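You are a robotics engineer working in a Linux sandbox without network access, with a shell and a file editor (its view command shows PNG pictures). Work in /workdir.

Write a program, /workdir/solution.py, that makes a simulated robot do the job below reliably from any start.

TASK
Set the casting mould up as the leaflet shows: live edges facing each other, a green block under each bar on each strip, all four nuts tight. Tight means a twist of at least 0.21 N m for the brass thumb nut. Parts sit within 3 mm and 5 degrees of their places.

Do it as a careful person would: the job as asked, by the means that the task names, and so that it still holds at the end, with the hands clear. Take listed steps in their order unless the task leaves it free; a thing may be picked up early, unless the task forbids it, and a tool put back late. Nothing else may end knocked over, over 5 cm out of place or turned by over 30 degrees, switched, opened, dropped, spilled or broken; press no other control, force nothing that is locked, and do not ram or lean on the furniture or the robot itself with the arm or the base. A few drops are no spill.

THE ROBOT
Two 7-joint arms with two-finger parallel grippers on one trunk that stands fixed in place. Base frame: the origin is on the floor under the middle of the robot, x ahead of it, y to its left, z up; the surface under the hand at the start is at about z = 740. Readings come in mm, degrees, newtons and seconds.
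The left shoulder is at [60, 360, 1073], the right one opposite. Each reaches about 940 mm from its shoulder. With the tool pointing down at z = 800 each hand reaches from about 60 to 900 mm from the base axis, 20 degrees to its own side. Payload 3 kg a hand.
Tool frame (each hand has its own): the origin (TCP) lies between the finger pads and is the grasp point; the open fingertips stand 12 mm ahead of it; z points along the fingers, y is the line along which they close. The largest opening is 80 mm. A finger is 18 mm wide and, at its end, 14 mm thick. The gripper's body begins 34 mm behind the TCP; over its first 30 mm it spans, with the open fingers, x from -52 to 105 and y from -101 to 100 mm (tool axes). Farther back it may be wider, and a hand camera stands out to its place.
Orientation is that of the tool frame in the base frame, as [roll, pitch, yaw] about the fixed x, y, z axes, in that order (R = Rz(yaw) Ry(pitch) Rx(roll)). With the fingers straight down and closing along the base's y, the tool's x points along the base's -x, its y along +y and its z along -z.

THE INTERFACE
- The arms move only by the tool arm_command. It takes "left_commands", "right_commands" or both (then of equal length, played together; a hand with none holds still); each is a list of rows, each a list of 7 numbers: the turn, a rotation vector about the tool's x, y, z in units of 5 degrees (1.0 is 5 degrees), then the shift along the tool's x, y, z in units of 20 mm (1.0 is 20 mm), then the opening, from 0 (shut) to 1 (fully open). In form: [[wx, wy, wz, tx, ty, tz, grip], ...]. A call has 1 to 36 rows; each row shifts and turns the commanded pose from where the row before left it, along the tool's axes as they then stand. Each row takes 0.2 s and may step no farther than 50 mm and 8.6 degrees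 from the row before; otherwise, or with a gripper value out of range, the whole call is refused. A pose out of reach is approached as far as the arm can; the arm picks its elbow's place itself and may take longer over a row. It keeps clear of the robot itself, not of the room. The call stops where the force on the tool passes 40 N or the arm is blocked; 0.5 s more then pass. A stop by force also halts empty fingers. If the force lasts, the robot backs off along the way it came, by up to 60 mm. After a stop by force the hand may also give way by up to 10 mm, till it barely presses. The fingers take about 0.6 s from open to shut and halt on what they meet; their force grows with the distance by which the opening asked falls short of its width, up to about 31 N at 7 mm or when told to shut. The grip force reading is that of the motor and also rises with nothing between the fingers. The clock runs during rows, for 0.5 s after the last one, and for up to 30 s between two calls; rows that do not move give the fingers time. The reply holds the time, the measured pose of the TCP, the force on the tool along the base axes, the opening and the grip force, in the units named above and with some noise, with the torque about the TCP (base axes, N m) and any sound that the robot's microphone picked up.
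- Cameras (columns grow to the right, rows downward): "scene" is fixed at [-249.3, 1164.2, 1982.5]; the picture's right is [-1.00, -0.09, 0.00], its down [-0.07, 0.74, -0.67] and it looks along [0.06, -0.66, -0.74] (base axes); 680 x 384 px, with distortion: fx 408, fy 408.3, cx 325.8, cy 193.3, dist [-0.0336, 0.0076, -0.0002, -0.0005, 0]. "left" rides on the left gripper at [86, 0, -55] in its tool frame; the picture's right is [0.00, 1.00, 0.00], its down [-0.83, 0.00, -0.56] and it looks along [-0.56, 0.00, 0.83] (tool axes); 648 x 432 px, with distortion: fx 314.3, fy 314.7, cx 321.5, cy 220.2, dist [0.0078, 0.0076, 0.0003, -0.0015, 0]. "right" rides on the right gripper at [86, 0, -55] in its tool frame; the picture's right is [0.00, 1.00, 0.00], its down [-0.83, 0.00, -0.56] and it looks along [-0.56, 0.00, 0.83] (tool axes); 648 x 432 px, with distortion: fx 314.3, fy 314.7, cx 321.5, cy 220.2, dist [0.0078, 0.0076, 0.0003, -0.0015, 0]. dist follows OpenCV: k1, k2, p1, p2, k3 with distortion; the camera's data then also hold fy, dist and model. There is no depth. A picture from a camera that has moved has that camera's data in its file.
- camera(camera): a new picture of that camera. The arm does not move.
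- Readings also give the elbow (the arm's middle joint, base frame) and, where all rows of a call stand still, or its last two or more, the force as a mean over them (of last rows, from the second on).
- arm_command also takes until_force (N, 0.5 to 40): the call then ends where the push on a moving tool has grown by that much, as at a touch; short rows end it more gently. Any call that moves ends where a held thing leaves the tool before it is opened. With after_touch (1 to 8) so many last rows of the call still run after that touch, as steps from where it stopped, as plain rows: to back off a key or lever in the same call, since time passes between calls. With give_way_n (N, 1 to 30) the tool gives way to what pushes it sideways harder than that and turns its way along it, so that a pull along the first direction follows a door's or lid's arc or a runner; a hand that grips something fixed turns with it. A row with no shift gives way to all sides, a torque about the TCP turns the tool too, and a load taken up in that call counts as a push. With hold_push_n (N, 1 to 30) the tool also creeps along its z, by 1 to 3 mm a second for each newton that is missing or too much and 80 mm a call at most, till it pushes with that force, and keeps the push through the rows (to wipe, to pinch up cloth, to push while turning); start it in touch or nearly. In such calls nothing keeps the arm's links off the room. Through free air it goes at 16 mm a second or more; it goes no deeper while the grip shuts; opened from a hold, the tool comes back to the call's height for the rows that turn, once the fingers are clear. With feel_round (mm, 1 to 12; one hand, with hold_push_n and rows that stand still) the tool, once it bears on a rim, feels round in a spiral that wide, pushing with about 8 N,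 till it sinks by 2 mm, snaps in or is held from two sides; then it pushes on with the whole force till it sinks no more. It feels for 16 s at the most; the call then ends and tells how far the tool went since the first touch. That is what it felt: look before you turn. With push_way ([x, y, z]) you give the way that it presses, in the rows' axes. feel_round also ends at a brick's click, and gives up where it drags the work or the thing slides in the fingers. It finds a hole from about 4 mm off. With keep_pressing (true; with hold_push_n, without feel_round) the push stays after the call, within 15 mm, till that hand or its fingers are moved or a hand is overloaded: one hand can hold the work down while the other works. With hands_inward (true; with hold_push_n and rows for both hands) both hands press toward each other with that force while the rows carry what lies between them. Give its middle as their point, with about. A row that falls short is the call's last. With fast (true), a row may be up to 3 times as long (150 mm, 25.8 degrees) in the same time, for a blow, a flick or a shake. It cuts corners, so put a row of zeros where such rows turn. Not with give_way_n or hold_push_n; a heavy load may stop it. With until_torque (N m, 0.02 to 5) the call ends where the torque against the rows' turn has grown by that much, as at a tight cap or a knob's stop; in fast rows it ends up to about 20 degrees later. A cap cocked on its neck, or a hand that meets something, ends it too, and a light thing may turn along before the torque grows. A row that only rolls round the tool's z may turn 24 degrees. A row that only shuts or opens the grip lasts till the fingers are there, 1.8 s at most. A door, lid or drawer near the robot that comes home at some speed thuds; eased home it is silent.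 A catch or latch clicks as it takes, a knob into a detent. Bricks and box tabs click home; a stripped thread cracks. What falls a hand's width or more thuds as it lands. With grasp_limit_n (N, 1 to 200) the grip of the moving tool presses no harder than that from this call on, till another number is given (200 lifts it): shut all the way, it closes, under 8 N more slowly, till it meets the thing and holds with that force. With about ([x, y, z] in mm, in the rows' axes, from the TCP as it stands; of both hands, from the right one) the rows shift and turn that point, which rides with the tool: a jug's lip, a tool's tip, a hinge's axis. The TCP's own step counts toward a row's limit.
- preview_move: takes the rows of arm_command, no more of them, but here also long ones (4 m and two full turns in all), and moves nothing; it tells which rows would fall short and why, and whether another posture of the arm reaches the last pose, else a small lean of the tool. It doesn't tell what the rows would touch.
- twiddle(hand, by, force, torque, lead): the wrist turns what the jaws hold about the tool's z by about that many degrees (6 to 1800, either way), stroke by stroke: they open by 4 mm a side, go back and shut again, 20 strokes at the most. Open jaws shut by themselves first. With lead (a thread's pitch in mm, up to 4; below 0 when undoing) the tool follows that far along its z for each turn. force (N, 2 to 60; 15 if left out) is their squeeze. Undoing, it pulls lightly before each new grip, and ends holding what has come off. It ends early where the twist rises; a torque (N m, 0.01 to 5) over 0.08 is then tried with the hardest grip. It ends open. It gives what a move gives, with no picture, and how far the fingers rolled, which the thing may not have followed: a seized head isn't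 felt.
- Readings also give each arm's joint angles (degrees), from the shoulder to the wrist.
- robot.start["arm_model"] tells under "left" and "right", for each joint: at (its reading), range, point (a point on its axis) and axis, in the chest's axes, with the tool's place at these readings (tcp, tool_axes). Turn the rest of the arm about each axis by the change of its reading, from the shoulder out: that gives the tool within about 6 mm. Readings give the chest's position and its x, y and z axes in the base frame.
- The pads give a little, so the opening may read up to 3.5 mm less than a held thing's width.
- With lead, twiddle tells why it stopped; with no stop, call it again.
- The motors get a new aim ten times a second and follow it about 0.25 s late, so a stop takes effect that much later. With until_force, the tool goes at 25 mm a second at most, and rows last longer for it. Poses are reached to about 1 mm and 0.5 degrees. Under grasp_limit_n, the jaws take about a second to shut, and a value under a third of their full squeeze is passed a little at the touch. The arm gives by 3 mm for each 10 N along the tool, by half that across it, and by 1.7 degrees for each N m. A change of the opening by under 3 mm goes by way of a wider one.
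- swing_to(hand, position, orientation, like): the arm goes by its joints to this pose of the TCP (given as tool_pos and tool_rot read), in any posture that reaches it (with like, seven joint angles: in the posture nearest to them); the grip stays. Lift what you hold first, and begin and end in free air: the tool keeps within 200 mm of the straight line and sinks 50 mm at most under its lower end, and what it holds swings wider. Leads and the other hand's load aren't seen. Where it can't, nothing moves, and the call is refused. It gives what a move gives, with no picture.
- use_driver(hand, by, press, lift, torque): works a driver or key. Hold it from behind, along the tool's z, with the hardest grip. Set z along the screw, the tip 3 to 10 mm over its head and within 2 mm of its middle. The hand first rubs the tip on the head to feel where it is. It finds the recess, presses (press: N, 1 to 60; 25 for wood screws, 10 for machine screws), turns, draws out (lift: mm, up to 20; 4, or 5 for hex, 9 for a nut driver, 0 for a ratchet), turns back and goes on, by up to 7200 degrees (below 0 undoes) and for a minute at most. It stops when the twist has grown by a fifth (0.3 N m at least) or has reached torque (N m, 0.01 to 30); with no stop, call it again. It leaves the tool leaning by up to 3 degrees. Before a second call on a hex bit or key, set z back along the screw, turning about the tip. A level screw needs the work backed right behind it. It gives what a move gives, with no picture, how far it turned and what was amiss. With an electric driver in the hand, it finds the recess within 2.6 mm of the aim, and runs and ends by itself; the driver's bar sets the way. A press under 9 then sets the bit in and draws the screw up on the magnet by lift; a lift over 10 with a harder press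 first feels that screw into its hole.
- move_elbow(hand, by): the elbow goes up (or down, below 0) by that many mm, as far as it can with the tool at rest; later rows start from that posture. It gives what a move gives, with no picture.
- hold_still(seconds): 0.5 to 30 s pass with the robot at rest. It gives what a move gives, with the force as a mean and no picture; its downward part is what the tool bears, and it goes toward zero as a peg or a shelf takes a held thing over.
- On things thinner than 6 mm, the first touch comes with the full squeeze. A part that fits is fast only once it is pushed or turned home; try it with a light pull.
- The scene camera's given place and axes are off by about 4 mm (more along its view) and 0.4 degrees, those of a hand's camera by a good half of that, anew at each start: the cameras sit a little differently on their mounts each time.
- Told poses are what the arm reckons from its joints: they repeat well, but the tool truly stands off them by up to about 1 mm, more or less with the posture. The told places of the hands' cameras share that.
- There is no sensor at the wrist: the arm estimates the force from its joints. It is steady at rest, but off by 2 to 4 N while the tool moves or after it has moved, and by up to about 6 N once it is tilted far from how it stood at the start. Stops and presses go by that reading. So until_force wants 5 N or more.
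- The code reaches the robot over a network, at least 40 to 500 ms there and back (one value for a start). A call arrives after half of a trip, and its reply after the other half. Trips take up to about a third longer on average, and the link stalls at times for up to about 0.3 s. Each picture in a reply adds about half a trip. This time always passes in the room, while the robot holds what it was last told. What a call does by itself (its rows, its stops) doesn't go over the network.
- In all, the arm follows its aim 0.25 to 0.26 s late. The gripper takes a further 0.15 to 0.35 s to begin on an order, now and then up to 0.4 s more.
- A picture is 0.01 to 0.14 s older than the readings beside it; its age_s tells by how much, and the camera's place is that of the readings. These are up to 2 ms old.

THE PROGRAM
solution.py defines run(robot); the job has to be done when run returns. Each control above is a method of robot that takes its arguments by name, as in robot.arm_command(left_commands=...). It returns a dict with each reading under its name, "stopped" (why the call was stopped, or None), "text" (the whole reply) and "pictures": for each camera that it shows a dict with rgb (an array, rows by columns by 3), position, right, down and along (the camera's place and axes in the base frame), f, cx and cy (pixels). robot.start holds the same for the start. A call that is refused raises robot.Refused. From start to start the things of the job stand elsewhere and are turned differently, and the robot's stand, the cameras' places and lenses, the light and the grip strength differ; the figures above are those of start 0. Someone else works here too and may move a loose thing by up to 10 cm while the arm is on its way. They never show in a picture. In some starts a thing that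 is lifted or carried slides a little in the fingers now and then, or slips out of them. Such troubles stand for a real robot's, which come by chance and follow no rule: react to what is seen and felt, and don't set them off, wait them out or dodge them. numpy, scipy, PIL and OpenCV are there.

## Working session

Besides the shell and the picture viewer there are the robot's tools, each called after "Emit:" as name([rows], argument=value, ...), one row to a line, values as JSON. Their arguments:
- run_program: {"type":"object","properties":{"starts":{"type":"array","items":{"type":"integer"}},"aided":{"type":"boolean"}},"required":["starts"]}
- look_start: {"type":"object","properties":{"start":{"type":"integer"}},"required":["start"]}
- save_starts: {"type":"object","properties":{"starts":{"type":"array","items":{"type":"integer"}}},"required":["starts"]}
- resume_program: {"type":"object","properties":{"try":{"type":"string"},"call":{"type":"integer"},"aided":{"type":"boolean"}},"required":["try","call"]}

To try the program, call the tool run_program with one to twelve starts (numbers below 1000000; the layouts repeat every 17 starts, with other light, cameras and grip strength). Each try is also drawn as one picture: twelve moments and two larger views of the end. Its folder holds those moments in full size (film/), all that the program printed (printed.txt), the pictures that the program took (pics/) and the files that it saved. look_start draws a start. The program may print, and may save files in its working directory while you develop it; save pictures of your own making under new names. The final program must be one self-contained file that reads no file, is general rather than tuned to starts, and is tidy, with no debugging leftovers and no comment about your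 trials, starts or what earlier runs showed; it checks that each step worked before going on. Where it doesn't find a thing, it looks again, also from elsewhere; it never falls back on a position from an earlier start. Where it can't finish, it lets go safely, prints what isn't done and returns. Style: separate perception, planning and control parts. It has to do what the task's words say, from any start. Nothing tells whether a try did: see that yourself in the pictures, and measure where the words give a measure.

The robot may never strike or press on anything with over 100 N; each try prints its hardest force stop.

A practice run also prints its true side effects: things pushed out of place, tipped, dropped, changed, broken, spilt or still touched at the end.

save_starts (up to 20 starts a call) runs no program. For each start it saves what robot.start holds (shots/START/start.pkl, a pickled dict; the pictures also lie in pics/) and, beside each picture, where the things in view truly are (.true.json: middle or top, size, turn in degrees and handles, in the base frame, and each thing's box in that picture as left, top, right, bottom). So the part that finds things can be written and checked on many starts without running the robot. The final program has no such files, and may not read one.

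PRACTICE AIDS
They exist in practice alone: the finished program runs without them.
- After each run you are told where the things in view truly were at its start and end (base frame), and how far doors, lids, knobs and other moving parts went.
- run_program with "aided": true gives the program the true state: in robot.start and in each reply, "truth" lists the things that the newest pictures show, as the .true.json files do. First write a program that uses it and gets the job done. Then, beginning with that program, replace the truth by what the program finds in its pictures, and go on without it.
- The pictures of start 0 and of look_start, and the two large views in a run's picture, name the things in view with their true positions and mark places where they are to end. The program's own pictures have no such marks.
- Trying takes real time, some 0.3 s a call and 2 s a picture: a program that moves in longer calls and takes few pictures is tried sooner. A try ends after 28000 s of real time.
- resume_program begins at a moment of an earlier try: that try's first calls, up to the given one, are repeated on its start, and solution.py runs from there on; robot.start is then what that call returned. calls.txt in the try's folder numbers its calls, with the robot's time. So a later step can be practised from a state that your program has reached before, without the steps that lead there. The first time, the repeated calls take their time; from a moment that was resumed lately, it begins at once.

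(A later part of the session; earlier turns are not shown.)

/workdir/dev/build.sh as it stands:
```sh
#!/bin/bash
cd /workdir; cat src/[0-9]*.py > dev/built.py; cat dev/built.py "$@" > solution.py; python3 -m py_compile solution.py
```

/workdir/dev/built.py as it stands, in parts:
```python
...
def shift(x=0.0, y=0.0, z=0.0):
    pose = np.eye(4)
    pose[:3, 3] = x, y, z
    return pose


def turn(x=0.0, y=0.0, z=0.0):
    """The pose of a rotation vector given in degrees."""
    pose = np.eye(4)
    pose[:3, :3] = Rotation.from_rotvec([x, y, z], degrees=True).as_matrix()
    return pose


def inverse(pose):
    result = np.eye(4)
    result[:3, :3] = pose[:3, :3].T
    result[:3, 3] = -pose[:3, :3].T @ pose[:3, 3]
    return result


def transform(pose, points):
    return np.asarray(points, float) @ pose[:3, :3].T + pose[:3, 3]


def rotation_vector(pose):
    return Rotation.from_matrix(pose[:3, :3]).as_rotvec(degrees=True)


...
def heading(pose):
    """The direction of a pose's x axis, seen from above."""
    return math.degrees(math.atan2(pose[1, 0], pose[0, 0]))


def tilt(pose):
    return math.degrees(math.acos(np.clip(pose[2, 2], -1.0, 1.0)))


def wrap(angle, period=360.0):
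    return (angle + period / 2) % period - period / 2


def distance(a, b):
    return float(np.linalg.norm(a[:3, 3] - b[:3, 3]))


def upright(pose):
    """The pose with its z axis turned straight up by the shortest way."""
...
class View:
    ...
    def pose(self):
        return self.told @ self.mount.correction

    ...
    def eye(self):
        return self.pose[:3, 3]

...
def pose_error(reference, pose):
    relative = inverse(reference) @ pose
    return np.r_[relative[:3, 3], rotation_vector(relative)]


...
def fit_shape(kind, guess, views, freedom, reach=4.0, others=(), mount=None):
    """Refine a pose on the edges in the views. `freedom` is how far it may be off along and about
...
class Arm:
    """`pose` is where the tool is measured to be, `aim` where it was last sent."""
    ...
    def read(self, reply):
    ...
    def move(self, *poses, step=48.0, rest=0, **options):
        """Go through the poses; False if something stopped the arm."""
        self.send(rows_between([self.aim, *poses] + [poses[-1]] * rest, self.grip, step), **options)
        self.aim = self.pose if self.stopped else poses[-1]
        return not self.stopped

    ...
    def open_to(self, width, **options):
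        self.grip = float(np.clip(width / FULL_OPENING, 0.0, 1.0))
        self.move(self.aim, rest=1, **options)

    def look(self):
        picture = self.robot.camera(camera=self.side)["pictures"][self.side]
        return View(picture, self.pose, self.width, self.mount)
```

```bash
cd /workdir; grep -v -E "^(left_|right_|chest|t:|left joints)" runs/011_start1/printed.txt; cat runs/011_start1/calls.txt | cut -c1-200
```

```text
cam in tool [-0.43  0.17  0.28 -0.08  0.   -0.1 ]
cam in tool [-0.47 -0.06 -0.4   0.07 -0.07 -0.  ]
cam in tool [ 0.26 -0.28 -0.1   0.1   0.01  0.03]
base [531.65 -28.03 757.9 ] -90.17689621801593 0.9974093264248705 [-1.03  2.63 -1.83  0.08  0.21  0.14]
wall [500.03 194.05 769.47] [-0.18 -0.07 -0.09] 0.7434782608695651 [0.16 0.13 0.18 0.37 0.16 0.05]
settle err [ 0.77  0.25 -0.17] [-0.1   0.   -0.01] F [0.  0.  0.6] T [-0.18  0.07  0.12] w 39.9 None
settle err [-0.73  0.45 -0.07] [-0.1   0.   -0.01] F [0.2 0.5 0.2] T [-0.16  0.09  0.04] w 39.9 None
settle err [ 0.17 -0.25  0.63] [ 0.4  -0.   -0.11] F [0.5 0.3 1.5] T [-0.12  0.1  -0.08] w 39.9 None
settle err [ 0.17 -0.05  0.63] [-0.1   0.   -0.01] F [0.6 0.3 0.4] T [-0.12  0.12  0.01] w 39.9 None
settle err [ 0.07 -0.25 -0.47] [-0.1   0.   -0.01] F [0.1 0.4 0.5] T [-0.16  0.13  0.06] w 39.9 None
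grasp err [ 0.55  0.38 -0.01] [-0.1  -0.   -0.16] F [0.9 0.4 0.8] T [0.04 0.17 0.05] w 11.7 None
lift err [ 0.17  0.25 -0.07] [-0.1   0.   -0.01] F [ 0.9  0.2 -2.4] T [-0.06  0.19 -0.02] w 11.7 None
inhand [ 0.    0.35 -0.39 -0.12 -0.12 -0.  ] 0.7 [0.3  0.33 0.6  0.95 0.56 0.06]
target yaw -90.18745861236772
inhand [ 0.    0.06 -0.39 -0.02  0.29  0.04] 0.7931034482758621 [0.3  0.33 0.54 0.95 0.51 0.06]
base again [ 0.23  0.05  0.55  0.02 -0.02  0.05] 0.6125 [0.45 0.08 0.1  0.05 0.04 0.07]
settle err [-0.04  0.45 -0.4 ] [ 0.17  0.04 -0.21] F [-0.1 -0.5 -0.5] T [0.01 0.04 0.11] w 11.7 None
settle err [-0.04  0.45  0.5 ] [0.17 0.04 0.29] F [ 0.1 -0.2 -0.8] T [-0.04  0.14 -0.01] w 11.7 None
settle err [-0.24 -0.25 -0.5 ] [-0.33  0.15 -0.21] F [ 0.3 -0.8 -0.3] T [0.06 0.09 0.12] w 11.7 None
settle err [-0.14 -0.25  0.2 ] [ 0.17 -0.46  0.29] F [-0.3 -0.1 -1. ] T [-0.15  0.06  0.07] w 11.7 None
settle err [-0.14 -0.25 -0.2 ] [ 0.17  0.04 -0.21] F [-0.7  0.8 -1.2] T [-0.21  0.02  0.  ] w 11.7 None
settle err [0.06 0.85 0.5 ] [-0.33  0.05 -0.21] F [-0.5  0.6 -1.9] T [-0.15  0.06  0.06] w 11.7 None
settle err [-0.04 -0.35  0.3 ] [0.17 0.04 0.29] F [-1.1  0.7 -1.1] T [-0.17  0.03  0.04] w 11.7 None
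settle err [ 0.26  0.55 -0.6 ] [-0.13  0.05 -0.01] F [-0.8  0.4 -1.3] T [-0.17 -0.06  0.02] w 11.7 None
down err [ 0.16 -0.45  2.7 ] [-0.93 -0.15 -0.01] F [-0.6  0.1  1.5] T [-0.41  0.13 -0.01] w 11.7 stopped in row 6 (left hand): the force on the tool changed by as much as was asked; the commanded pose now lies on the row's line, as far along as the tool got
stopped in row 6 (left hand): the force on the tool changed by as much as was asked; the commanded pose now lies on the row's line, as far along as the tool got
base again [ 0.01 -0.11  0.09 -0.   -0.02  0.05] 0.9881656804733728 [0.06 0.06 0.11 0.05 0.04 0.04]
placed [-1.05  0.83  3.14  4.44  1.68 -0.1 ] 0.6441102756892232 [0.16 0.09 0.52 0.25 0.28 0.06]
nut [632.16 441.42 745.66] 2.481309710812066 0.2259414225941423 [2.02 2.28 0.7  2.39 2.78 0.1 ]
settle err [-327.86 -338.42   46.04] [ 5.82 -7.1  69.31] F [-1.1  0.9  0.5] T [-0.16 -0.04  0.08] w 48.0 None
settle err [-349.06 -292.92   46.64] [ 4.91 -6.36 61.76] F [-0.2 -1.  -0.3] T [-0.02 -0.09 -0.01] w 48.0 None
settle err [-350.36 -292.62   46.24] [ 5.   -6.31 61.77] F [ 0.2 -0.3  0.3] T [-0.02  0.07  0.05] w 48.0 None
settle err [-543.26 -544.72    4.34] [ 1.27 -1.52 18.71] F [-0.9  0.  -0.1] T [-0.11  0.02  0.  ] w 48.0 None
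settle err [-542.76 -544.72    4.44] [ 1.27 -1.52 18.81] F [-1.3 -0.1 -0.3] T [-0.11 -0.1   0.  ] w 48.0 None
grasp err [-2656.07 -2558.1    152.16] [  -8.53   12.04 -107.87] F [-1.1 -0.1 -0.4] T [-0.1  -0.05 -0.02] w 0.0 None
inhand [0. 0. 0. 0. 0. 0.] 0.0 [99. 99. 99. 99. 99. 99.]
settle err [  47.15  361.84 -122.73] [ 0.55 -0.66  8.8 ] F [ 0.6 -0.1  0.9] T [-0.16  0.08  0.05] w 0.0 None
settle err [  47.05  360.04 -122.73] [ 0.65 -0.65  8.8 ] F [0.2 0.4 0.4] T [-0.21  0.18 -0.02] w 0.0 None
settle err [  47.05  360.14 -122.73] [ 0.65 -0.65  8.8 ] F [0.3 0.2 0.1] T [-0.17  0.18  0.01] w 0.0 None
settle err [  46.95  359.04 -121.63] [ 0.55 -0.66  8.8 ] F [ 0.   0.7 -0.3] T [-0.14  0.15  0.02] w 0.0 None
settle err [111.05 232.04 -79.13] [ 0.21 -0.19  5.5 ] F [-0.7  1.   0.5] T [-0.24  0.02  0.  ] w 0.0 None
down err [113.35 231.24 -99.83] [ 0.21 -0.29  5.6 ] F [-0.4  0.7  0. ] T [-0.17  0.1   0.12] w 0.0 None
fingers rolled: 0.0
strokes: 0
stopped: the jaws are shut, and hold nothing
twiddle err [113.35 231.24 -99.73] [ 0.21 -0.29  5.6 ] F [-0.2  0.9 -0.1] T [-0.16  0.12  0.1 ] w 0.0 the jaws are shut, and hold nothing
fingers rolled: 0.0
strokes: 0
stopped: the jaws are shut, and hold nothing
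twiddle err [113.35 231.14 -99.73] [ 0.21 -0.29  5.6 ] F [ 0.   0.8 -0.1] T [-0.18  0.12  0.06] w 0.0 the jaws are shut, and hold nothing
1 2.8 s arm_command
2 5.6 s arm_command
3 5.8 s camera
4 8.8 s arm_command
5 9.0 s camera
6 12.1 s arm_command
7 12.3 s camera
8 14.7 s arm_command
9 14.8 s camera
10 18.1 s arm_command
11 18.3 s camera
12 19.9 s arm_command
13 21.3 s arm_command
14 22.4 s arm_command
15 23.4 s arm_command
16 24.4 s arm_command
17 25.5 s arm_command
18 26.5 s arm_command
19 27.9 s arm_command
20 29.4 s arm_command
21 30.8 s arm_command
22 31.0 s camera
23 34.3 s arm_command
24 34.4 s camera
25 36.7 s arm_command
26 36.8 s camera
27 38.4 s arm_command
28 39.4 s arm_command
29 40.5 s arm_command
30 41.5 s arm_command
31 42.5 s arm_command
32 43.6 s arm_command
33 44.6 s arm_command
34 45.6 s arm_command
35 46.7 s arm_command
36 46.8 s camera
37 48.8 s arm_command
38 49.0 s camera
39 50.5 s arm_command
40 51.8 s arm_command
41 57.3 s arm_command
42 57.4 s camera
43 59.0 s arm_command
44 59.2 s camera
45 61.4 s arm_command
46 61.5 s camera
47 63.4 s arm_command
48 63.6 s camera
49 65.1 s arm_command
50 66.2 s arm_command
51 67.1 s arm_command
52 69.3 s arm_command
53 70.2 s arm_command
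54 71.0 s arm_command
55 72.5 s arm_command
56 73.9 s arm_command
57 74.9 s arm_command
58 75.1 s camera
59 76.0 s arm_command
60 78.0 s arm_command
61 78.9 s arm_command
62 79.7 s arm_command
63 80.6 s arm_command
64 82.0 s arm_command
65 82.8 s arm_command
66 83.0 s camera
67 86.3 s arm_command
68 86.4 s camera
69 88.6 s twiddle
70 88.8 s camera
71 91.0 s twiddle
72 91.1 s camera
```

View /workdir/runs/011_start1/film.png

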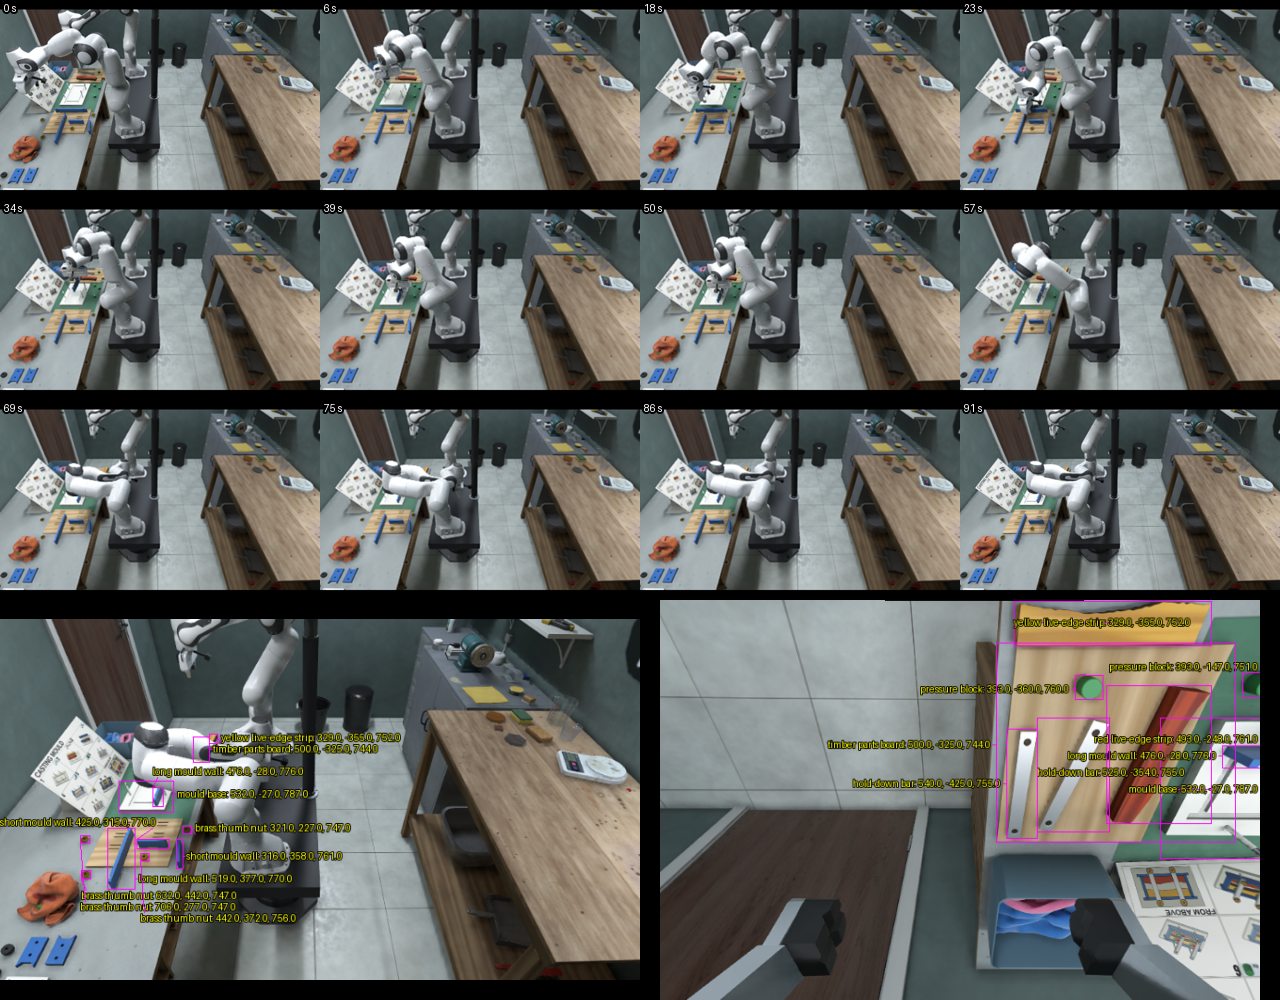

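```bash
cd /workdir; for f in runs/011_start1/pics/0{03,05,07,22,24,26,36}_left.json; do cat $f; echo; done
cat > dev/exp0.py <<'EOF'

np.set_printoptions(precision=2,suppress=True,linewidth=200)
DOWN=np.diag([-1.,1,-1,1])
def tool(p,yaw=0,lean=0): return shift(*p)@turn(z=yaw)@turn(y=lean)@DOWN
NOM=shift(85.7,0,-54.2); NOM[:3,:3]=np.array([[0,1,0],[-0.8265,0,-0.5629],[-0.5629,0,0.8265]]).T
def viewpose(target,yaw,lean,d):
    T=tool((0,0,0),yaw,lean); C=T@NOM
    T[:3,3]=np.array(target)-C[:3,2]*d-C[:3,3]; return T
def rep(a,tag,target=None):
    t=a.aim if target is None else target
    print(tag,'err',(a.pose[:3,3]-t[:3,3]),rotation_vector(a.pose@inverse(t)),'F',a.force,'T',a.torque,'w',a.width,a.stopped)
EOF
cat > dev/exp2.py <<'EOF'
def run(robot):
    L=Arm(robot,'left'); R=Arm(robot,'right')
    R.move(tool((400,-520,1080)))
    T=tool((500,50,900),-30)
    L.move(T,rest=2)
    def show(tag):
        print(tag,'aim',L.aim[:3,3],rotation_vector(L.aim@inverse(T)),'pose',L.pose[:3,3],rotation_vector(L.pose@inverse(T)),L.joints)
    for i in range(14):
        L.move(shift(x=0.2*i)@T); show('x')
        if i%2==0:
            v=L.look(); print('     cam->tool',(v.told@inverse(NOM))[:3,3],rotation_vector(v.told@inverse(NOM)@inverse(T)))
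    for i in range(12):
        L.move(T@turn(z=0.1*i)); show('rz')
    for i in range(8):
        L.move(shift(z=0.25*i)@T); show('z')
EOF
dev/build.sh dev/exp0.py dev/exp2.py
```

```text
cat: runs/011_start1/pics/003_left.json: No such file or directory
cat: runs/011_start1/pics/005_left.json: No such file or directory
cat: runs/011_start1/pics/007_left.json: No such file or directory
cat: runs/011_start1/pics/022_left.json: No such file or directory
cat: runs/011_start1/pics/024_left.json: No such file or directory
cat: runs/011_start1/pics/026_left.json: No such file or directory
cat: runs/011_start1/pics/036_left.json: No such file or directory
```

Emit:
run_program(starts=[1])

```text
start 1: the program ran to its end; ended at 35 s after 43 calls; force stops 0; side effects: none; picture: runs/012_start1/film.png
truly, at the start (base frame, mm): mould base middle [532.0, -27.0, 787.0], turned -90.0 degrees; long mould wall middle [500.0, 195.0, 770.0], turned -180.0 degrees; short mould wall middle [425.0, 315.0, 770.0], turned -180.0 degrees; red live-edge strip middle [493.0, -248.0, 761.0], turned 174.0 degrees; hold-down bar middle [525.0, -354.0, 755.0], turned -13.0 degrees; long mould wall middle [519.0, 377.0, 770.0], turned 93.0 degrees; short mould wall middle [316.0, 358.0, 761.0], turned -77.0 degrees; yellow live-edge strip middle [329.0, -355.0, 752.0], turned -90.0 degrees; hold-down bar middle [540.0, -425.0, 755.0], turned -180.0 degrees; pressure block middle [393.0, -360.0, 760.0], turned 153.0 degrees; pressure block middle [340.0, -108.0, 751.0], turned 161.0 degrees; pressure block middle [393.0, -147.0, 751.0], turned -178.0 degrees; pressure block middle [358.0, 6.0, 751.0], turned 153.0 degrees; brass thumb nut middle [321.0, 227.0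, 747.0], turned 146.0 degrees; brass thumb nut middle [632.0, 442.0, 747.0], turned -95.0 degrees; brass thumb nut middle [706.0, 277.0, 747.0], turned -45.0 degrees
truly, at the end (base frame, mm): mould base middle [532.0, -27.0, 787.0], turned -90.0 degrees; long mould wall middle [500.0, 195.0, 770.0], turned -180.0 degrees; short mould wall middle [425.0, 315.0, 770.0], turned -180.0 degrees; red live-edge strip middle [493.0, -248.0, 761.0], turned 174.0 degrees; hold-down bar middle [525.0, -354.0, 755.0], turned -13.0 degrees; long mould wall middle [519.0, 377.0, 770.0], turned 93.0 degrees; short mould wall middle [316.0, 358.0, 761.0], turned -77.0 degrees; yellow live-edge strip middle [329.0, -355.0, 752.0], turned -90.0 degrees; hold-down bar middle [540.0, -425.0, 755.0], turned -180.0 degrees; pressure block middle [393.0, -360.0, 760.0], turned 153.0 degrees; pressure block middle [340.0, -108.0, 751.0], turned 161.0 degrees; pressure block middle [393.0, -147.0, 751.0], turned -178.0 degrees; pressure block middle [358.0, 6.0, 751.0], turned 153.0 degrees; brass thumb nut middle [321.0, 227.0, 747.0], turned 146.0 degrees; brass thumb nut middle [632.0, 442.0, 747.0], turned -95.0 degrees; brass thumb nut middle [706.0, 277.0, 747.0], turned -45.0 degrees
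4 -0.14 -0.1 ] [ 19.5  13.6  15.5 129.4  -6.1  37.5   9.4]
rz aim [500.  50. 900.] [ 0.   0.  -0.1] pose [500.8  49.6 900.3] [ 0.04 -0.14 -0.1 ] [ 19.5  13.6  15.5 129.4  -6.1  37.5   9.4]
rz aim [500.  50. 900.] [ 0.   0.  -0.2] pose [500.8  49.5 900.3] [ 0.04 -0.14 -0.1 ] [ 19.5  13.6  15.5 129.4  -6.1  37.5   9.4]
rz aim [500.  50. 900.] [ 0.   0.  -0.3] pose [500.8  49.5 900.3] [ 0.04 -0.14 -0.1 ] [ 19.5  13.6  15.5 129.4  -6.1  37.5   9.4]
rz aim [500.  50. 900.] [ 0.   0.  -0.4] pose [500.1  49.6 900.3] [ 0.04 -0.14 -0.6 ] [ 19.5  13.5  15.6 129.5  -6.1  37.5   8.9]
rz aim [500.  50. 900.] [ 0.   0.  -0.5] pose [500.1  49.5 900.2] [ 0.04 -0.14 -0.6 ] [ 19.5  13.5  15.6 129.5  -6.1  37.5   8.9]
rz aim [500.  50. 900.] [ 0.   0.  -0.6] pose [500.1  49.6 900.2] [ 0.04 -0.14 -0.6 ] [ 19.5  13.5  15.6 129.5  -6.1  37.5   8.9]
rz aim [500.  50. 900.] [ 0.   0.  -0.7] pose [500.1  49.5 900.2] [ 0.04 -0.14 -0.6 ] [ 19.5  13.5  15.6 129.5  -6.1  37.5   8.9]
rz aim [500.  50. 900.] [ 0.   0.  -0.8] pose [500.1  49.5 900.2] [ 0.04 -0.14 -0.6 ] [ 19.5  13.5  15.6 129.5  -6.1  37.5   8.9]
rz aim [500.  50. 900.] [ 0.   0.  -0.9] pose [500.2  49.6 900.2] [ 0.04 -0.14 -1.1 ] [ 19.4  13.5  15.7 129.5  -6.1  37.5   8.4]
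rz aim [500.  50. 900.] [ 0.  0. -1.] pose [500.1  49.6 900.2] [ 0.04 -0.14 -1.1 ] [ 19.4  13.5  15.7 129.5  -6.1  37.5   8.5]
rz aim [500.  50. 900.] [ 0.   0.  -1.1] pose [500.1  49.6 900.2] [ 0.04 -0.14 -1.1 ] [ 19.4  13.5  15.7 129.5  -6.1  37.5   8.5]
z aim [500.  50. 900.] [0. 0. 0.] pose [500.2  49.6 900.2] [ 0.04 -0.14  0.  ] [ 19.6  13.5  15.5 129.5  -6.1  37.5   9.5]
z aim [500.    50.   900.25] [0. 0. 0.] pose [500.2  49.6 900.2] [ 0.04 -0.14 -0.1 ] [ 19.5  13.5  15.5 129.5  -6.1  37.5   9.4]
z aim [500.   50.  900.5] [0. 0. 0.] pose [500.2  49.6 900.2] [ 0.04 -0.14 -0.1 ] [ 19.5  13.5  15.5 129.5  -6.1  37.5   9.4]
z aim [500.    50.   900.75] [0. 0. 0.] pose [500.2  49.6 900.2] [ 0.04 -0.14 -0.1 ] [ 19.5  13.5  15.5 129.5  -6.1  37.5   9.4]
z aim [500.  50. 901.] [0. 0. 0.] pose [500.2  49.4 901.3] [ 0.04 -0.14 -0.1 ] [ 19.5  13.4  15.6 129.5  -6.   37.6   9.4]
z aim [500.    50.   901.25] [0. 0. 0.] pose [500.2  49.5 901.2] [ 0.04 -0.14 -0.1 ] [ 19.5  13.4  15.6 129.5  -6.   37.6   9.4]
z aim [500.   50.  901.5] [0. 0. 0.] pose [500.2  49.5 901.2] [ 0.04 -0.14 -0.1 ] [ 19.5  13.4  15.6 129.5  -6.   37.6   9.4]
z aim [500.    50.   901.75] [0. 0. 0.] pose [500.2  49.5 901.2] [ 0.04 -0.14 -0.1 ] [ 19.5  13.4  15.6 129.5  -6.   37.6   9.4]
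```

```bash
cd /workdir; head -23 runs/012_start1/printed.txt; ls runs/012_start1/pics; cat runs/012_start1/pics/00[3-4]_left.json; grep -h -o '"position": [^]]*]' runs/012_start1/pics/*left.json
```

```text
x aim [500.  50. 900.] [0. 0. 0.] pose [500.1  49.2 900.5] [ 0.04 -0.14 -0.1 ] [ 19.6  13.5  15.6 129.5  -6.1  37.5   9.4]
     cam->tool [499.76  48.71 900.67] [-0.06 -0.1  -0.07]
x aim [500.2  50.  900. ] [0. 0. 0.] pose [500.1  49.2 900.5] [ 0.04 -0.14 -0.1 ] [ 19.6  13.5  15.6 129.5  -6.1  37.5   9.4]
x aim [500.4  50.  900. ] [0. 0. 0.] pose [500.1  49.2 900.5] [ 0.04 -0.14 -0.1 ] [ 19.6  13.5  15.6 129.5  -6.1  37.5   9.4]
     cam->tool [499.75  48.71 900.66] [-0.05 -0.09 -0.07]
x aim [500.6  50.  900. ] [0. 0. 0.] pose [500.8  49.2 900.5] [ 0.04 -0.14 -0.1 ] [ 19.5  13.6  15.5 129.4  -6.1  37.6   9.4]
x aim [500.8  50.  900. ] [0. 0. 0.] pose [500.8  49.2 900.5] [ 0.04 -0.14 -0.1 ] [ 19.6  13.6  15.5 129.4  -6.1  37.6   9.4]
     cam->tool [500.77  48.63 900.77] [-0.06 -0.09 -0.05]
x aim [501.  50. 900.] [0. 0. 0.] pose [500.8  49.2 900.5] [ 0.04 -0.14 -0.1 ] [ 19.6  13.6  15.5 129.4  -6.1  37.6   9.4]
x aim [501.2  50.  900. ] [0. 0. 0.] pose [500.8  49.2 900.5] [ 0.04 -0.14 -0.1 ] [ 19.6  13.6  15.5 129.4  -6.1  37.6   9.4]
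     cam->tool [500.77  48.63 900.77] [-0.06 -0.09 -0.05]
x aim [501.4  50.  900. ] [0. 0. 0.] pose [500.8  49.2 900.5] [ 0.04 -0.14 -0.1 ] [ 19.6  13.6  15.5 129.4  -6.1  37.6   9.4]
x aim [501.6  50.  900. ] [0. 0. 0.] pose [501.8  49.4 900.5] [ 0.04 -0.14 -0.1 ] [ 19.5  13.7  15.5 129.2  -6.1  37.6   9.4]
     cam->tool [501.85  48.77 900.91] [-0.03 -0.07 -0.04]
x aim [501.8  50.  900. ] [0. 0. 0.] pose [501.8  49.4 900.6] [ 0.04 -0.14 -0.1 ] [ 19.5  13.7  15.5 129.2  -6.1  37.6   9.4]
x aim [502.  50. 900.] [0. 0. 0.] pose [501.8  49.4 900.6] [ 0.04 -0.14 -0.1 ] [ 19.5  13.7  15.5 129.2  -6.1  37.6   9.4]
     cam->tool [501.86  48.76 900.92] [-0.04 -0.07 -0.04]
x aim [502.2  50.  900. ] [0. 0. 0.] pose [501.8  49.4 900.6] [ 0.04 -0.14 -0.1 ] [ 19.5  13.7  15.5 129.2  -6.1  37.6   9.4]
x aim [502.4  50.  900. ] [0. 0. 0.] pose [503.   49.2 900.6] [ 0.04 -0.14 -0.1 ] [ 19.5  13.8  15.5 129.   -6.1  37.7   9.3]
     cam->tool [502.56  48.66 900.73] [-0.04 -0.08 -0.04]
x aim [502.6  50.  900. ] [0. 0. 0.] pose [502.9  49.2 900.7] [ 0.04 -0.14 -0.1 ] [ 19.5  13.8  15.5 129.   -6.1  37.7   9.3]
rz aim [500.  50. 900.] [0. 0. 0.] pose [500.7  49.5 900.4] [ 0.04 -0.14 -0.1 ] [ 19.5  13.6  15.5 129.4  -6.1  37.5   9.4]
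rz aim [500.  50. 900.] [ 0.   0.  -0.1] pose [500.8  49.6 900.3] [ 0.04 -0.14 -0.1 ] [ 19.5  13.6  15.5 129.4  -6.1  37.5   9.4]
000_left.json
000_left.png
000_right.json
000_right.png
000_scene.json
000_scene.png
005_left.json
005_left.png
008_left.json
008_left.png
011_left.json
011_left.png
015_left.json
015_left.png
018_left.json
018_left.png
021_left.json
021_left.png
025_left.json
025_left.png
"position": [544.5, 288.0, 1119.0]
"position": [425.5, 91.7, 954.7]
"position": [425.5, 91.7, 954.7]
"position": [426.5, 91.6, 954.8]
"position": [426.5, 91.6, 954.8]
"position": [427.6, 91.7, 955.0]
"position": [427.6, 91.7, 955.0]
"position": [428.3, 91.6, 954.8]cat: 'runs/012_start1/pics/00[3-4]_left.json': No such file or directory
```

```bash
cd /workdir; cat > dev/exp2.py <<'EOF'
def run(robot):
    L=Arm(robot,'left'); R=Arm(robot,'right')
    T=tool((500,50,900),-30)
    L.move(T,rest=2)
    def show(tag):
        print(tag,'aim',L.aim[:3,3]-T[:3,3],rotation_vector(L.aim@inverse(T)),'err',L.pose[:3,3]-L.aim[:3,3],rotation_vector(L.pose@inverse(L.aim)),L.joints)
    for i in range(14):
        L.move(shift(x=0.2*i,z=5*(i%2))@T@turn(z=0.1*i),rest=1); show('a')
    for i in range(14):
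        L.move(shift(y=0.2*i,z=20*(i%2))@T@turn(x=0.1*i),rest=1); show('b')
    for i in range(14):
        L.move(shift(y=0.2*i)@T@turn(z=0.1*i+3*(i%2)),rest=1); show('c')
    for i in range(14):
        P=shift(y=0.2*i)@T@turn(z=0.1*i)
        L.move(P@shift(3,3,-3)@turn(1,1,1),P,rest=1); show('d')
    print('end'); 
    for i in range(40): print()
EOF
dev/build.sh dev/exp0.py dev/exp2.py
```

```text
(no output)
```

Emit:
run_program(starts=[1])

```text
start 1: the program ran to its end; ended at 63 s after 57 calls; force stops 0; side effects: none; picture: runs/013_start1/film.png
truly, at the start (base frame, mm): mould base middle [532.0, -27.0, 787.0], turned -90.0 degrees; long mould wall middle [500.0, 195.0, 770.0], turned -180.0 degrees; short mould wall middle [425.0, 315.0, 770.0], turned -180.0 degrees; red live-edge strip middle [493.0, -248.0, 761.0], turned 174.0 degrees; hold-down bar middle [525.0, -354.0, 755.0], turned -13.0 degrees; long mould wall middle [519.0, 377.0, 770.0], turned 93.0 degrees; short mould wall middle [316.0, 358.0, 761.0], turned -77.0 degrees; yellow live-edge strip middle [329.0, -355.0, 752.0], turned -90.0 degrees; hold-down bar middle [540.0, -425.0, 755.0], turned -180.0 degrees; pressure block middle [393.0, -360.0, 760.0], turned 153.0 degrees; pressure block middle [340.0, -108.0, 751.0], turned 161.0 degrees; pressure block middle [393.0, -147.0, 751.0], turned -178.0 degrees; pressure block middle [358.0, 6.0, 751.0], turned 153.0 degrees; brass thumb nut middle [321.0, 227.0, 747.0], turned 146.0 degrees; brass thumb nut middle [632.0, 442.0, 747.0], turned -95.0 degrees; brass thumb nut middle [706.0, 277.0, 747.0], turned -45.0 degrees
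truly, at the end (base frame, mm): mould base middle [532.0, -27.0, 787.0], turned -90.0 degrees; long mould wall middle [500.0, 195.0, 770.0], turned -180.0 degrees; short mould wall middle [425.0, 315.0, 770.0], turned -180.0 degrees; red live-edge strip middle [493.0, -248.0, 761.0], turned 174.0 degrees; hold-down bar middle [525.0, -354.0, 755.0], turned -13.0 degrees; long mould wall middle [519.0, 377.0, 770.0], turned 93.0 degrees; short mould wall middle [316.0, 358.0, 761.0], turned -77.0 degrees; hold-down bar middle [540.0, -425.0, 755.0], turned -180.0 degrees; pressure block middle [340.0, -108.0, 751.0], turned 161.0 degrees; pressure block middle [393.0, -147.0, 751.0], turned -178.0 degrees; pressure block middle [358.0, 6.0, 751.0], turned 153.0 degrees; brass thumb nut middle [321.0, 227.0, 747.0], turned 146.0 degrees; brass thumb nut middle [632.0, 442.0, 747.0], turned -95.0 degrees; brass thumb nut middle [706.0, 277.0, 747.0], turned -45.0 degrees; brass thumb nut middle [442.0, 372.0, 756.0], turned -96.0 degrees; wall parts board middle [500.0, 285.0, 748.0], turned -90.0 degrees
.22  0.  ] [ 18.8  13.5  16.2 129.7  -6.3  37.4   5.9]
c aim [0.  1.6 0. ] [ 0.   0.  -0.8] err [ 0.4 -0.7  0.5] [ 0.03 -0.14  0.  ] [ 19.2  13.5  15.8 129.7  -6.2  37.4   8.6]
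c aim [0.  1.8 0. ] [ 0.   0.  -3.9] err [ 0.3 -0.6  0.6] [ 0.03 -0.14  0.  ] [ 18.7  13.4  16.2 129.7  -6.3  37.4   5.6]
c aim [0. 2. 0.] [ 0.  0. -1.] err [ 0.3 -0.5  0.2] [ 0.03 -0.14 -0.1 ] [ 19.1  13.4  15.8 129.7  -6.2  37.4   8.2]
c aim [0.  2.2 0. ] [ 0.   0.  -4.1] err [0.4 0.1 0.4] [ 0.03 -0.14  0.1 ] [ 18.7  13.4  16.2 129.9  -6.3  37.3   5.3]
c aim [0.  2.4 0. ] [ 0.   0.  -1.2] err [ 0.4 -0.1  0.4] [ 0.03 -0.14 -0.3 ] [ 19.   13.3  15.9 129.9  -6.1  37.3   7.8]
c aim [0.  2.6 0. ] [ 0.   0.  -4.3] err [ 0.4 -0.4  0.5] [-0.03 -0.22  0.  ] [ 18.6  13.4  16.2 129.9  -6.3  37.3   5.1]
d aim [0. 0. 0.] [0. 0. 0.] err [ 0.1 -0.3  0.5] [ 0.14  0.04 -0.  ] [ 19.3  13.6  15.8 129.4  -6.1  37.7   9.4]
d aim [0.  0.2 0. ] [ 0.   0.  -0.1] err [ 0.4 -0.4  0.3] [ 0.17 -0.1  -0.1 ] [ 19.3  13.6  15.7 129.4  -6.3  37.7   9.4]
d aim [0.  0.4 0. ] [ 0.   0.  -0.2] err [ 0.1 -0.5  0.2] [ 0.17 -0.1  -0.1 ] [ 19.3  13.6  15.8 129.5  -6.2  37.6   9.3]
d aim [0.  0.6 0. ] [ 0.   0.  -0.3] err [ 0.  -0.4  0.3] [ 0.09 -0.05 -0.1 ] [ 19.2  13.5  15.8 129.5  -6.2  37.6   9.1]
d aim [0.  0.8 0. ] [ 0.   0.  -0.4] err [ 0.2 -0.2  0.4] [ 0.09 -0.05 -0.  ] [ 19.2  13.5  15.8 129.6  -6.1  37.5   9. ]
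d aim [0. 1. 0.] [ 0.   0.  -0.5] err [ 0.2 -0.5  0.4] [-0.05 -0.09  0.1 ] [ 19.1  13.5  15.8 129.7  -6.   37.4   8.9]
d aim [0.  1.2 0. ] [ 0.   0.  -0.6] err [ 0.3 -0.4  0.6] [-0.14 -0.03 -0.3 ] [ 19.   13.4  15.9 129.7  -6.   37.4   8.3]
d aim [0.  1.4 0. ] [ 0.   0.  -0.7] err [ 0.2 -0.4  0.6] [-0.07  0.27 -0.1 ] [ 18.9  13.5  16.  129.5  -5.7  37.8   8.2]
d aim [0.  1.6 0. ] [ 0.   0.  -0.8] err [ 0.8 -0.2  0.2] [0.05 0.09 0.1 ] [ 19.   13.6  15.9 129.5  -6.   37.7   8.5]
d aim [0.  1.8 0. ] [ 0.   0.  -0.9] err [-0.3 -0.1  0.5] [ 0.  -0.  -0.2] [ 18.9  13.4  15.9 129.7  -6.   37.6   8.1]
d aim [0. 2. 0.] [ 0.  0. -1.] err [ 0.7 -0.2  0. ] [ 0.  -0.  -0.1] [ 18.9  13.5  15.9 129.7  -6.   37.5   8.1]
d aim [0.  2.2 0. ] [ 0.   0.  -1.1] err [ 0.1 -0.2  0.6] [-0.17  0.1  -0.  ] [ 18.8  13.3  16.  129.8  -5.7  37.4   7.8]
d aim [0.  2.4 0. ] [ 0.   0.  -1.2] err [0.  0.1 0.7] [-0.22  0.02  0.1 ] [ 18.7  13.3  16.1 129.9  -5.6  37.4   7.7]
d aim [0.  2.6 0. ] [ 0.   0.  -1.3] err [ 0.1  0.2 -0.1] [-0.27 -0.07 -0.3 ] [ 18.7  13.3  16.1 130.   -5.8  37.1   7.4]
end
```

```bash
cd /workdir; head -42 runs/013_start1/printed.txt | cut -c1-150
```

```text
a aim [0. 0. 0.] [0. 0. 0.] err [ 0.  -0.5  0.7] [ 0.04 -0.14 -0.1 ] [ 19.5  13.5  15.6 129.6  -6.1  37.5   9.4]
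a aim [0.2 0.  5. ] [ 0.   0.  -0.1] err [-0.4 -0.2 -0.4] [ 0.04 -0.14  0.  ] [ 19.5  13.   15.7 129.5  -5.8  38.    9.3]
a aim [0.4 0.  0. ] [ 0.   0.  -0.2] err [-0.4 -0.3  0.3] [ 0.04 -0.14  0.1 ] [ 19.6  13.5  15.5 129.6  -6.1  37.5   9.5]
a aim [0.6 0.  5. ] [ 0.   0.  -0.3] err [-0.2 -0.4  0.3] [ 0.04 -0.14  0.2 ] [ 19.5  13.   15.7 129.4  -5.8  38.2   9.2]
a aim [0.8 0.  0. ] [ 0.   0.  -0.4] err [-0.4 -0.5  0.4] [ 0.04 -0.14 -0.2 ] [ 19.5  13.6  15.6 129.5  -6.2  37.5   9. ]
a aim [1. 0. 5.] [ 0.   0.  -0.5] err [-0.3 -0.6 -0.1] [ 0.04 -0.14 -0.1 ] [ 19.4  13.1  15.7 129.3  -5.9  38.2   8.8]
a aim [1.2 0.  0. ] [ 0.   0.  -0.6] err [-0.3 -0.6  0.1] [ 0.04 -0.14  0.  ] [ 19.5  13.7  15.6 129.3  -6.2  37.5   9. ]
a aim [1.4 0.  5. ] [ 0.   0.  -0.7] err [-0.4 -0.8 -0.1] [ 0.04 -0.14  0.1 ] [ 19.4  13.1  15.7 129.3  -5.9  38.2   8.8]
a aim [1.6 0.  0. ] [ 0.   0.  -0.8] err [-0.3 -0.6  0.6] [ 0.03 -0.14 -0.3 ] [ 19.4  13.7  15.6 129.3  -6.2  37.7   8.4]
a aim [1.8 0.  5. ] [ 0.   0.  -0.9] err [ 0.4 -0.3  0.2] [ 0.09 -0.05 -0.1 ] [ 19.3  13.2  15.7 129.1  -5.9  38.3   8.2]
a aim [2. 0. 0.] [ 0.  0. -1.] err [ 0.4 -0.4  0.3] [ 0.03 -0.14 -0.1 ] [ 19.4  13.8  15.6 129.2  -6.2  37.7   8.4]
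a aim [2.2 0.  5. ] [ 0.   0.  -1.1] err [ 0.  -0.3  0.2] [ 0.09 -0.05  0.1 ] [ 19.3  13.2  15.7 129.1  -5.9  38.3   8.2]
a aim [2.4 0.  0. ] [ 0.   0.  -1.2] err [-0.1 -0.4  0. ] [ 0.09 -0.05  0.1 ] [ 19.4  13.8  15.6 129.1  -6.2  37.6   8.4]
a aim [2.6 0.  5. ] [ 0.   0.  -1.3] err [ 0.  -0.3 -0.1] [ 0.09 -0.05 -0.2 ] [ 19.2  13.3  15.8 129.   -6.   38.3   7.7]
b aim [0. 0. 0.] [0. 0. 0.] err [ 0.  -0.3  0.4] [ 0.04 -0.14 -0.2 ] [ 19.5  13.5  15.6 129.5  -6.1  37.5   9.3]
b aim [ 0.   0.2 20. ] [-0.09  0.05  0.  ] err [-0.4 -0.4  0. ] [ 0.17 -0.1  -0.2 ] [ 19.2  11.1  16.  129.2  -4.9  40.1   8.5]
b aim [0.  0.4 0. ] [-0.17  0.1   0.  ] err [ 0.  -0.7 -0.3] [ 0.26 -0.15 -0.2 ] [ 19.5  13.6  15.6 129.5  -6.1  37.5   9.4]
b aim [ 0.   0.6 20. ] [-0.26  0.15  0.  ] err [-0.3 -0.7  0.2] [-0.19 -0.12 -0.2 ] [ 18.9  11.1  16.2 129.4  -4.3  39.8   7.9]
b aim [0.  0.8 0. ] [-0.35  0.2   0.  ] err [ 0.2 -0.9  0.7] [-0.01 -0.22 -0.2 ] [ 19.2  13.4  15.8 129.7  -5.5  37.3   8.7]
b aim [ 0.  1. 20.] [-0.43  0.25 -0.  ] err [-0.1 -0.9  0.1] [-0.01 -0.22 -0.2 ] [ 18.9  11.1  16.2 129.4  -4.3  39.8   7.9]
b aim [0.  1.2 0. ] [-0.52  0.3   0.  ] err [ 0.2 -0.3  0.4] [ 0.05  0.09 -0.2 ] [ 19.   13.5  15.9 129.6  -5.   37.6   8.2]
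b aim [ 0.   1.4 20. ] [-0.61  0.35  0.  ] err [-0.3 -0.4 -0.2] [ 0.14  0.04 -0.2 ] [ 18.7  11.2  16.3 129.3  -3.9  40.1   7.5]
b aim [0.  1.6 0. ] [-0.69  0.4   0.  ] err [ 0.  -0.6  0.3] [ 0.22 -0.01 -0.2 ] [ 19.   13.5  15.9 129.6  -5.1  37.6   8.3]
b aim [ 0.   1.8 20. ] [-0.78  0.45 -0.  ] err [-0.2 -0.7 -0.1] [-0.14 -0.04 -0.2 ] [ 18.4  11.1  16.4 129.5  -3.3  39.7   6.9]
b aim [0. 2. 0.] [-0.87  0.5   0.  ] err [-0.2 -0.2  0.4] [-0.05 -0.09 -0.2 ] [ 18.7  13.3  16.  130.   -4.4  37.1   7.6]
b aim [ 0.   2.2 20. ] [-0.95  0.55 -0.  ] err [-0.4  0.1  0.4] [ 0.04 -0.14 -0.2 ] [ 18.3  10.9  16.5 129.6  -3.3  39.7   6.8]
b aim [0.  2.4 0. ] [-1.04  0.6   0.  ] err [-0.2 -0.5 -0.2] [ 0.12 -0.19 -0.2 ] [ 18.6  13.4  16.1 130.   -4.4  37.1   7.6]
b aim [ 0.   2.6 20. ] [-1.13  0.65  0.  ] err [-0.3 -0.5  0.1] [ 0.21 -0.24 -0.2 ] [ 18.3  10.9  16.5 129.6  -3.3  39.7   6.8]
c aim [0. 0. 0.] [0. 0. 0.] err [-0.1 -0.8  0.5] [ 0.04 -0.14 -0.2 ] [ 19.4  13.5  15.8 129.6  -6.2  37.5   9.5]
c aim [0.  0.2 0. ] [ 0.   0.  -3.1] err [ 0.6 -0.1  0.4] [ 0.03 -0.14  0.1 ] [ 18.9  13.6  16.1 129.5  -6.3  37.5   6.6]
c aim [0.  0.4 0. ] [ 0.   0.  -0.2] err [ 0.6 -0.3  0.4] [ 0.04 -0.14 -0.2 ] [ 19.3  13.5  15.8 129.5  -6.2  37.5   9.1]
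c aim [0.  0.6 0. ] [ 0.   0.  -3.3] err [ 0.5 -0.7  0.5] [ 0.03 -0.14  0.1 ] [ 18.9  13.6  16.1 129.5  -6.3  37.5   6.4]
c aim [0.  0.8 0. ] [ 0.   0.  -0.4] err [ 0.6 -0.7  0.4] [ 0.04 -0.14 -0.1 ] [ 19.2  13.5  15.8 129.5  -6.2  37.5   9. ]
c aim [0. 1. 0.] [ 0.   0.  -3.5] err [ 0.4 -0.6  0.5] [ 0.03 -0.14 -0.2 ] [ 18.8  13.5  16.2 129.6  -6.3  37.4   5.9]
c aim [0.  1.2 0. ] [ 0.   0.  -0.6] err [ 0.5 -0.6  0.3] [ 0.04 -0.14  0.1 ] [ 19.2  13.5  15.8 129.6  -6.2  37.4   8.9]
c aim [0.  1.4 0. ] [ 0.   0.  -3.7] err [ 0.3 -0.6  0.6] [-0.03 -0.22  0.  ] [ 18.8  13.5  16.2 129.7  -6.3  37.4   5.9]
c aim [0.  1.6 0. ] [ 0.   0.  -0.8] err [ 0.4 -0.7  0.5] [ 0.03 -0.14  0.  ] [ 19.2  13.5  15.8 129.7  -6.2  37.4   8.6]
c aim [0.  1.8 0. ] [ 0.   0.  -3.9] err [ 0.3 -0.6  0.6] [ 0.03 -0.14  0.  ] [ 18.7  13.4  16.2 129.7  -6.3  37.4   5.6]
c aim [0. 2. 0.] [ 0.  0. -1.] err [ 0.3 -0.5  0.2] [ 0.03 -0.14 -0.1 ] [ 19.1  13.4  15.8 129.7  -6.2  37.4   8.2]
c aim [0.  2.2 0. ] [ 0.   0.  -4.1] err [0.4 0.1 0.4] [ 0.03 -0.14  0.1 ] [ 18.7  13.4  16.2 129.9  -6.3  37.3   5.3]
c aim [0.  2.4 0. ] [ 0.   0.  -1.2] err [ 0.4 -0.1  0.4] [ 0.03 -0.14 -0.3 ] [ 19.   13.3  15.9 129.9  -6.1  37.3   7.8]
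c aim [0.  2.6 0. ] [ 0.   0.  -4.3] err [ 0.4 -0.4  0.5] [-0.03 -0.22  0.  ] [ 18.6  13.4  16.2 129.9  -6.3  37.3   5.1]
```

```bash
cd /workdir
cat >> dev/exp0.py <<'EOF'
SH={'left':np.array([60.,360,1073]),'right':np.array([60.,-360,1073])}
def polar(side,P):
    d=P[:2,3]-SH[side][:2]; th=math.degrees(math.atan2(d[1],d[0]))
    Q=turn(z=-th)@P@DOWN; U=upright(Q); c=-45 if side=='left' else 45
    return np.r_[np.hypot(*d),th,P[2,3],wrap(heading(U)-c)+c,rotation_vector(Q@inverse(U))[:2]]
def unpolar(side,c):
    return shift(*SH[side][:2],0)@turn(z=c[1])@shift(c[0],0,c[2])@turn(c[4],c[5],0)@turn(z=c[3])@DOWN
def go(a,T,**kw):
    c0,c1=polar(a.side,a.aim),polar(a.side,T)
    n=int(max(distance(a.aim,T)/42,abs(c1[3]+c1[1]-c0[3]-c0[1])/7.5,np.abs(c1[4:]-c0[4:]).max()/6))+1
    ok=a.move(*[unpolar(a.side,c0+(c1-c0)*i/n) for i in range(1,n+1)],**kw)
    if distance(a.pose,T)>5: print('NOT THERE',a.side,T[:3,3],a.pose[:3,3],a.stopped,a.joints)
    return ok
def short(t): return ' | '.join(l for l in t.split('\n') if not l.startswith(('left_','right_','chest','left joints','right joints')))
def calibrate(L,B,yaws):
    vs=[]
    for yaw in yaws:
        go(L,viewpose(B[:3,3],yaw,8,270),rest=2); vs.append(L.look())
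    f=fit_shape('base',B,vs,(5,5,.6,.05,.05,3),8,mount=L.mount); L.mount.calibrated=True; B=f.pose
    print('base',B[:3,3],heading(B),f.support,pose_error(np.eye(4),L.mount.correction)); return B
EOF
cat > dev/exp3.py <<'EOF'
def run(robot):
    L=Arm(robot,'left'); R=Arm(robot,'right')
    R.move(tool((400,-520,1080)))
    B=calibrate(L,shift(532,-27,758)@turn(z=-90),(-130,-40,50))
    N=shift(632,442,747.5)
    vs=[]
    go(L,viewpose(N[:3,3],0,25,170),rest=2); vs.append(L.look())
    go(L,tool(N[:3,3]+(0,0,60),0),rest=2); vs.append(L.look())
    f=fit_shape('nut',N,vs,(3,3,3,5,5,.1),4); N=f.pose; print('nut',N[:3,3],tilt(N),f.support,f.spread)
    G=tool(N[:3,3]+(0,0,8),0); L.grip=.6
    L.move(G,step=15); L.open_to(0); rep(L,'grasp'); grip=inverse(L.pose)@N
    L.move(shift(z=150)@G,rest=2); v=L.look()
    f=fit_shape('nut',L.pose@grip,[v],(2,2,2,3,3,.1),2); print('inhand',pose_error(L.pose@grip,f.pose),f.support,f.spread)
    grip=inverse(L.pose)@f.pose
    top=transform(B,(-55,77,76+7.5)); T=tool(top,0); T[:3,3]+=top-(T@grip)[:3,3]
    go(L,shift(z=55)@T); L.move(shift(z=4)@T,step=10,rest=1); rep(L,'above',T); L.look()
    L.move(shift(z=-25)@L.aim,step=2,until_force=6); rep(L,'down',T); print(short(L.text)); L.look()
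    for by in (720,1440,1440):
        r=robot.twiddle(hand='left',by=by,lead=1.25,force=15,torque=0.25); L.read(r); L.aim=L.pose; print(short(r['text'])); rep(L,'twiddle',T); L.look()
EOF
dev/build.sh dev/exp0.py dev/exp3.py
```

```text
(no output)
```

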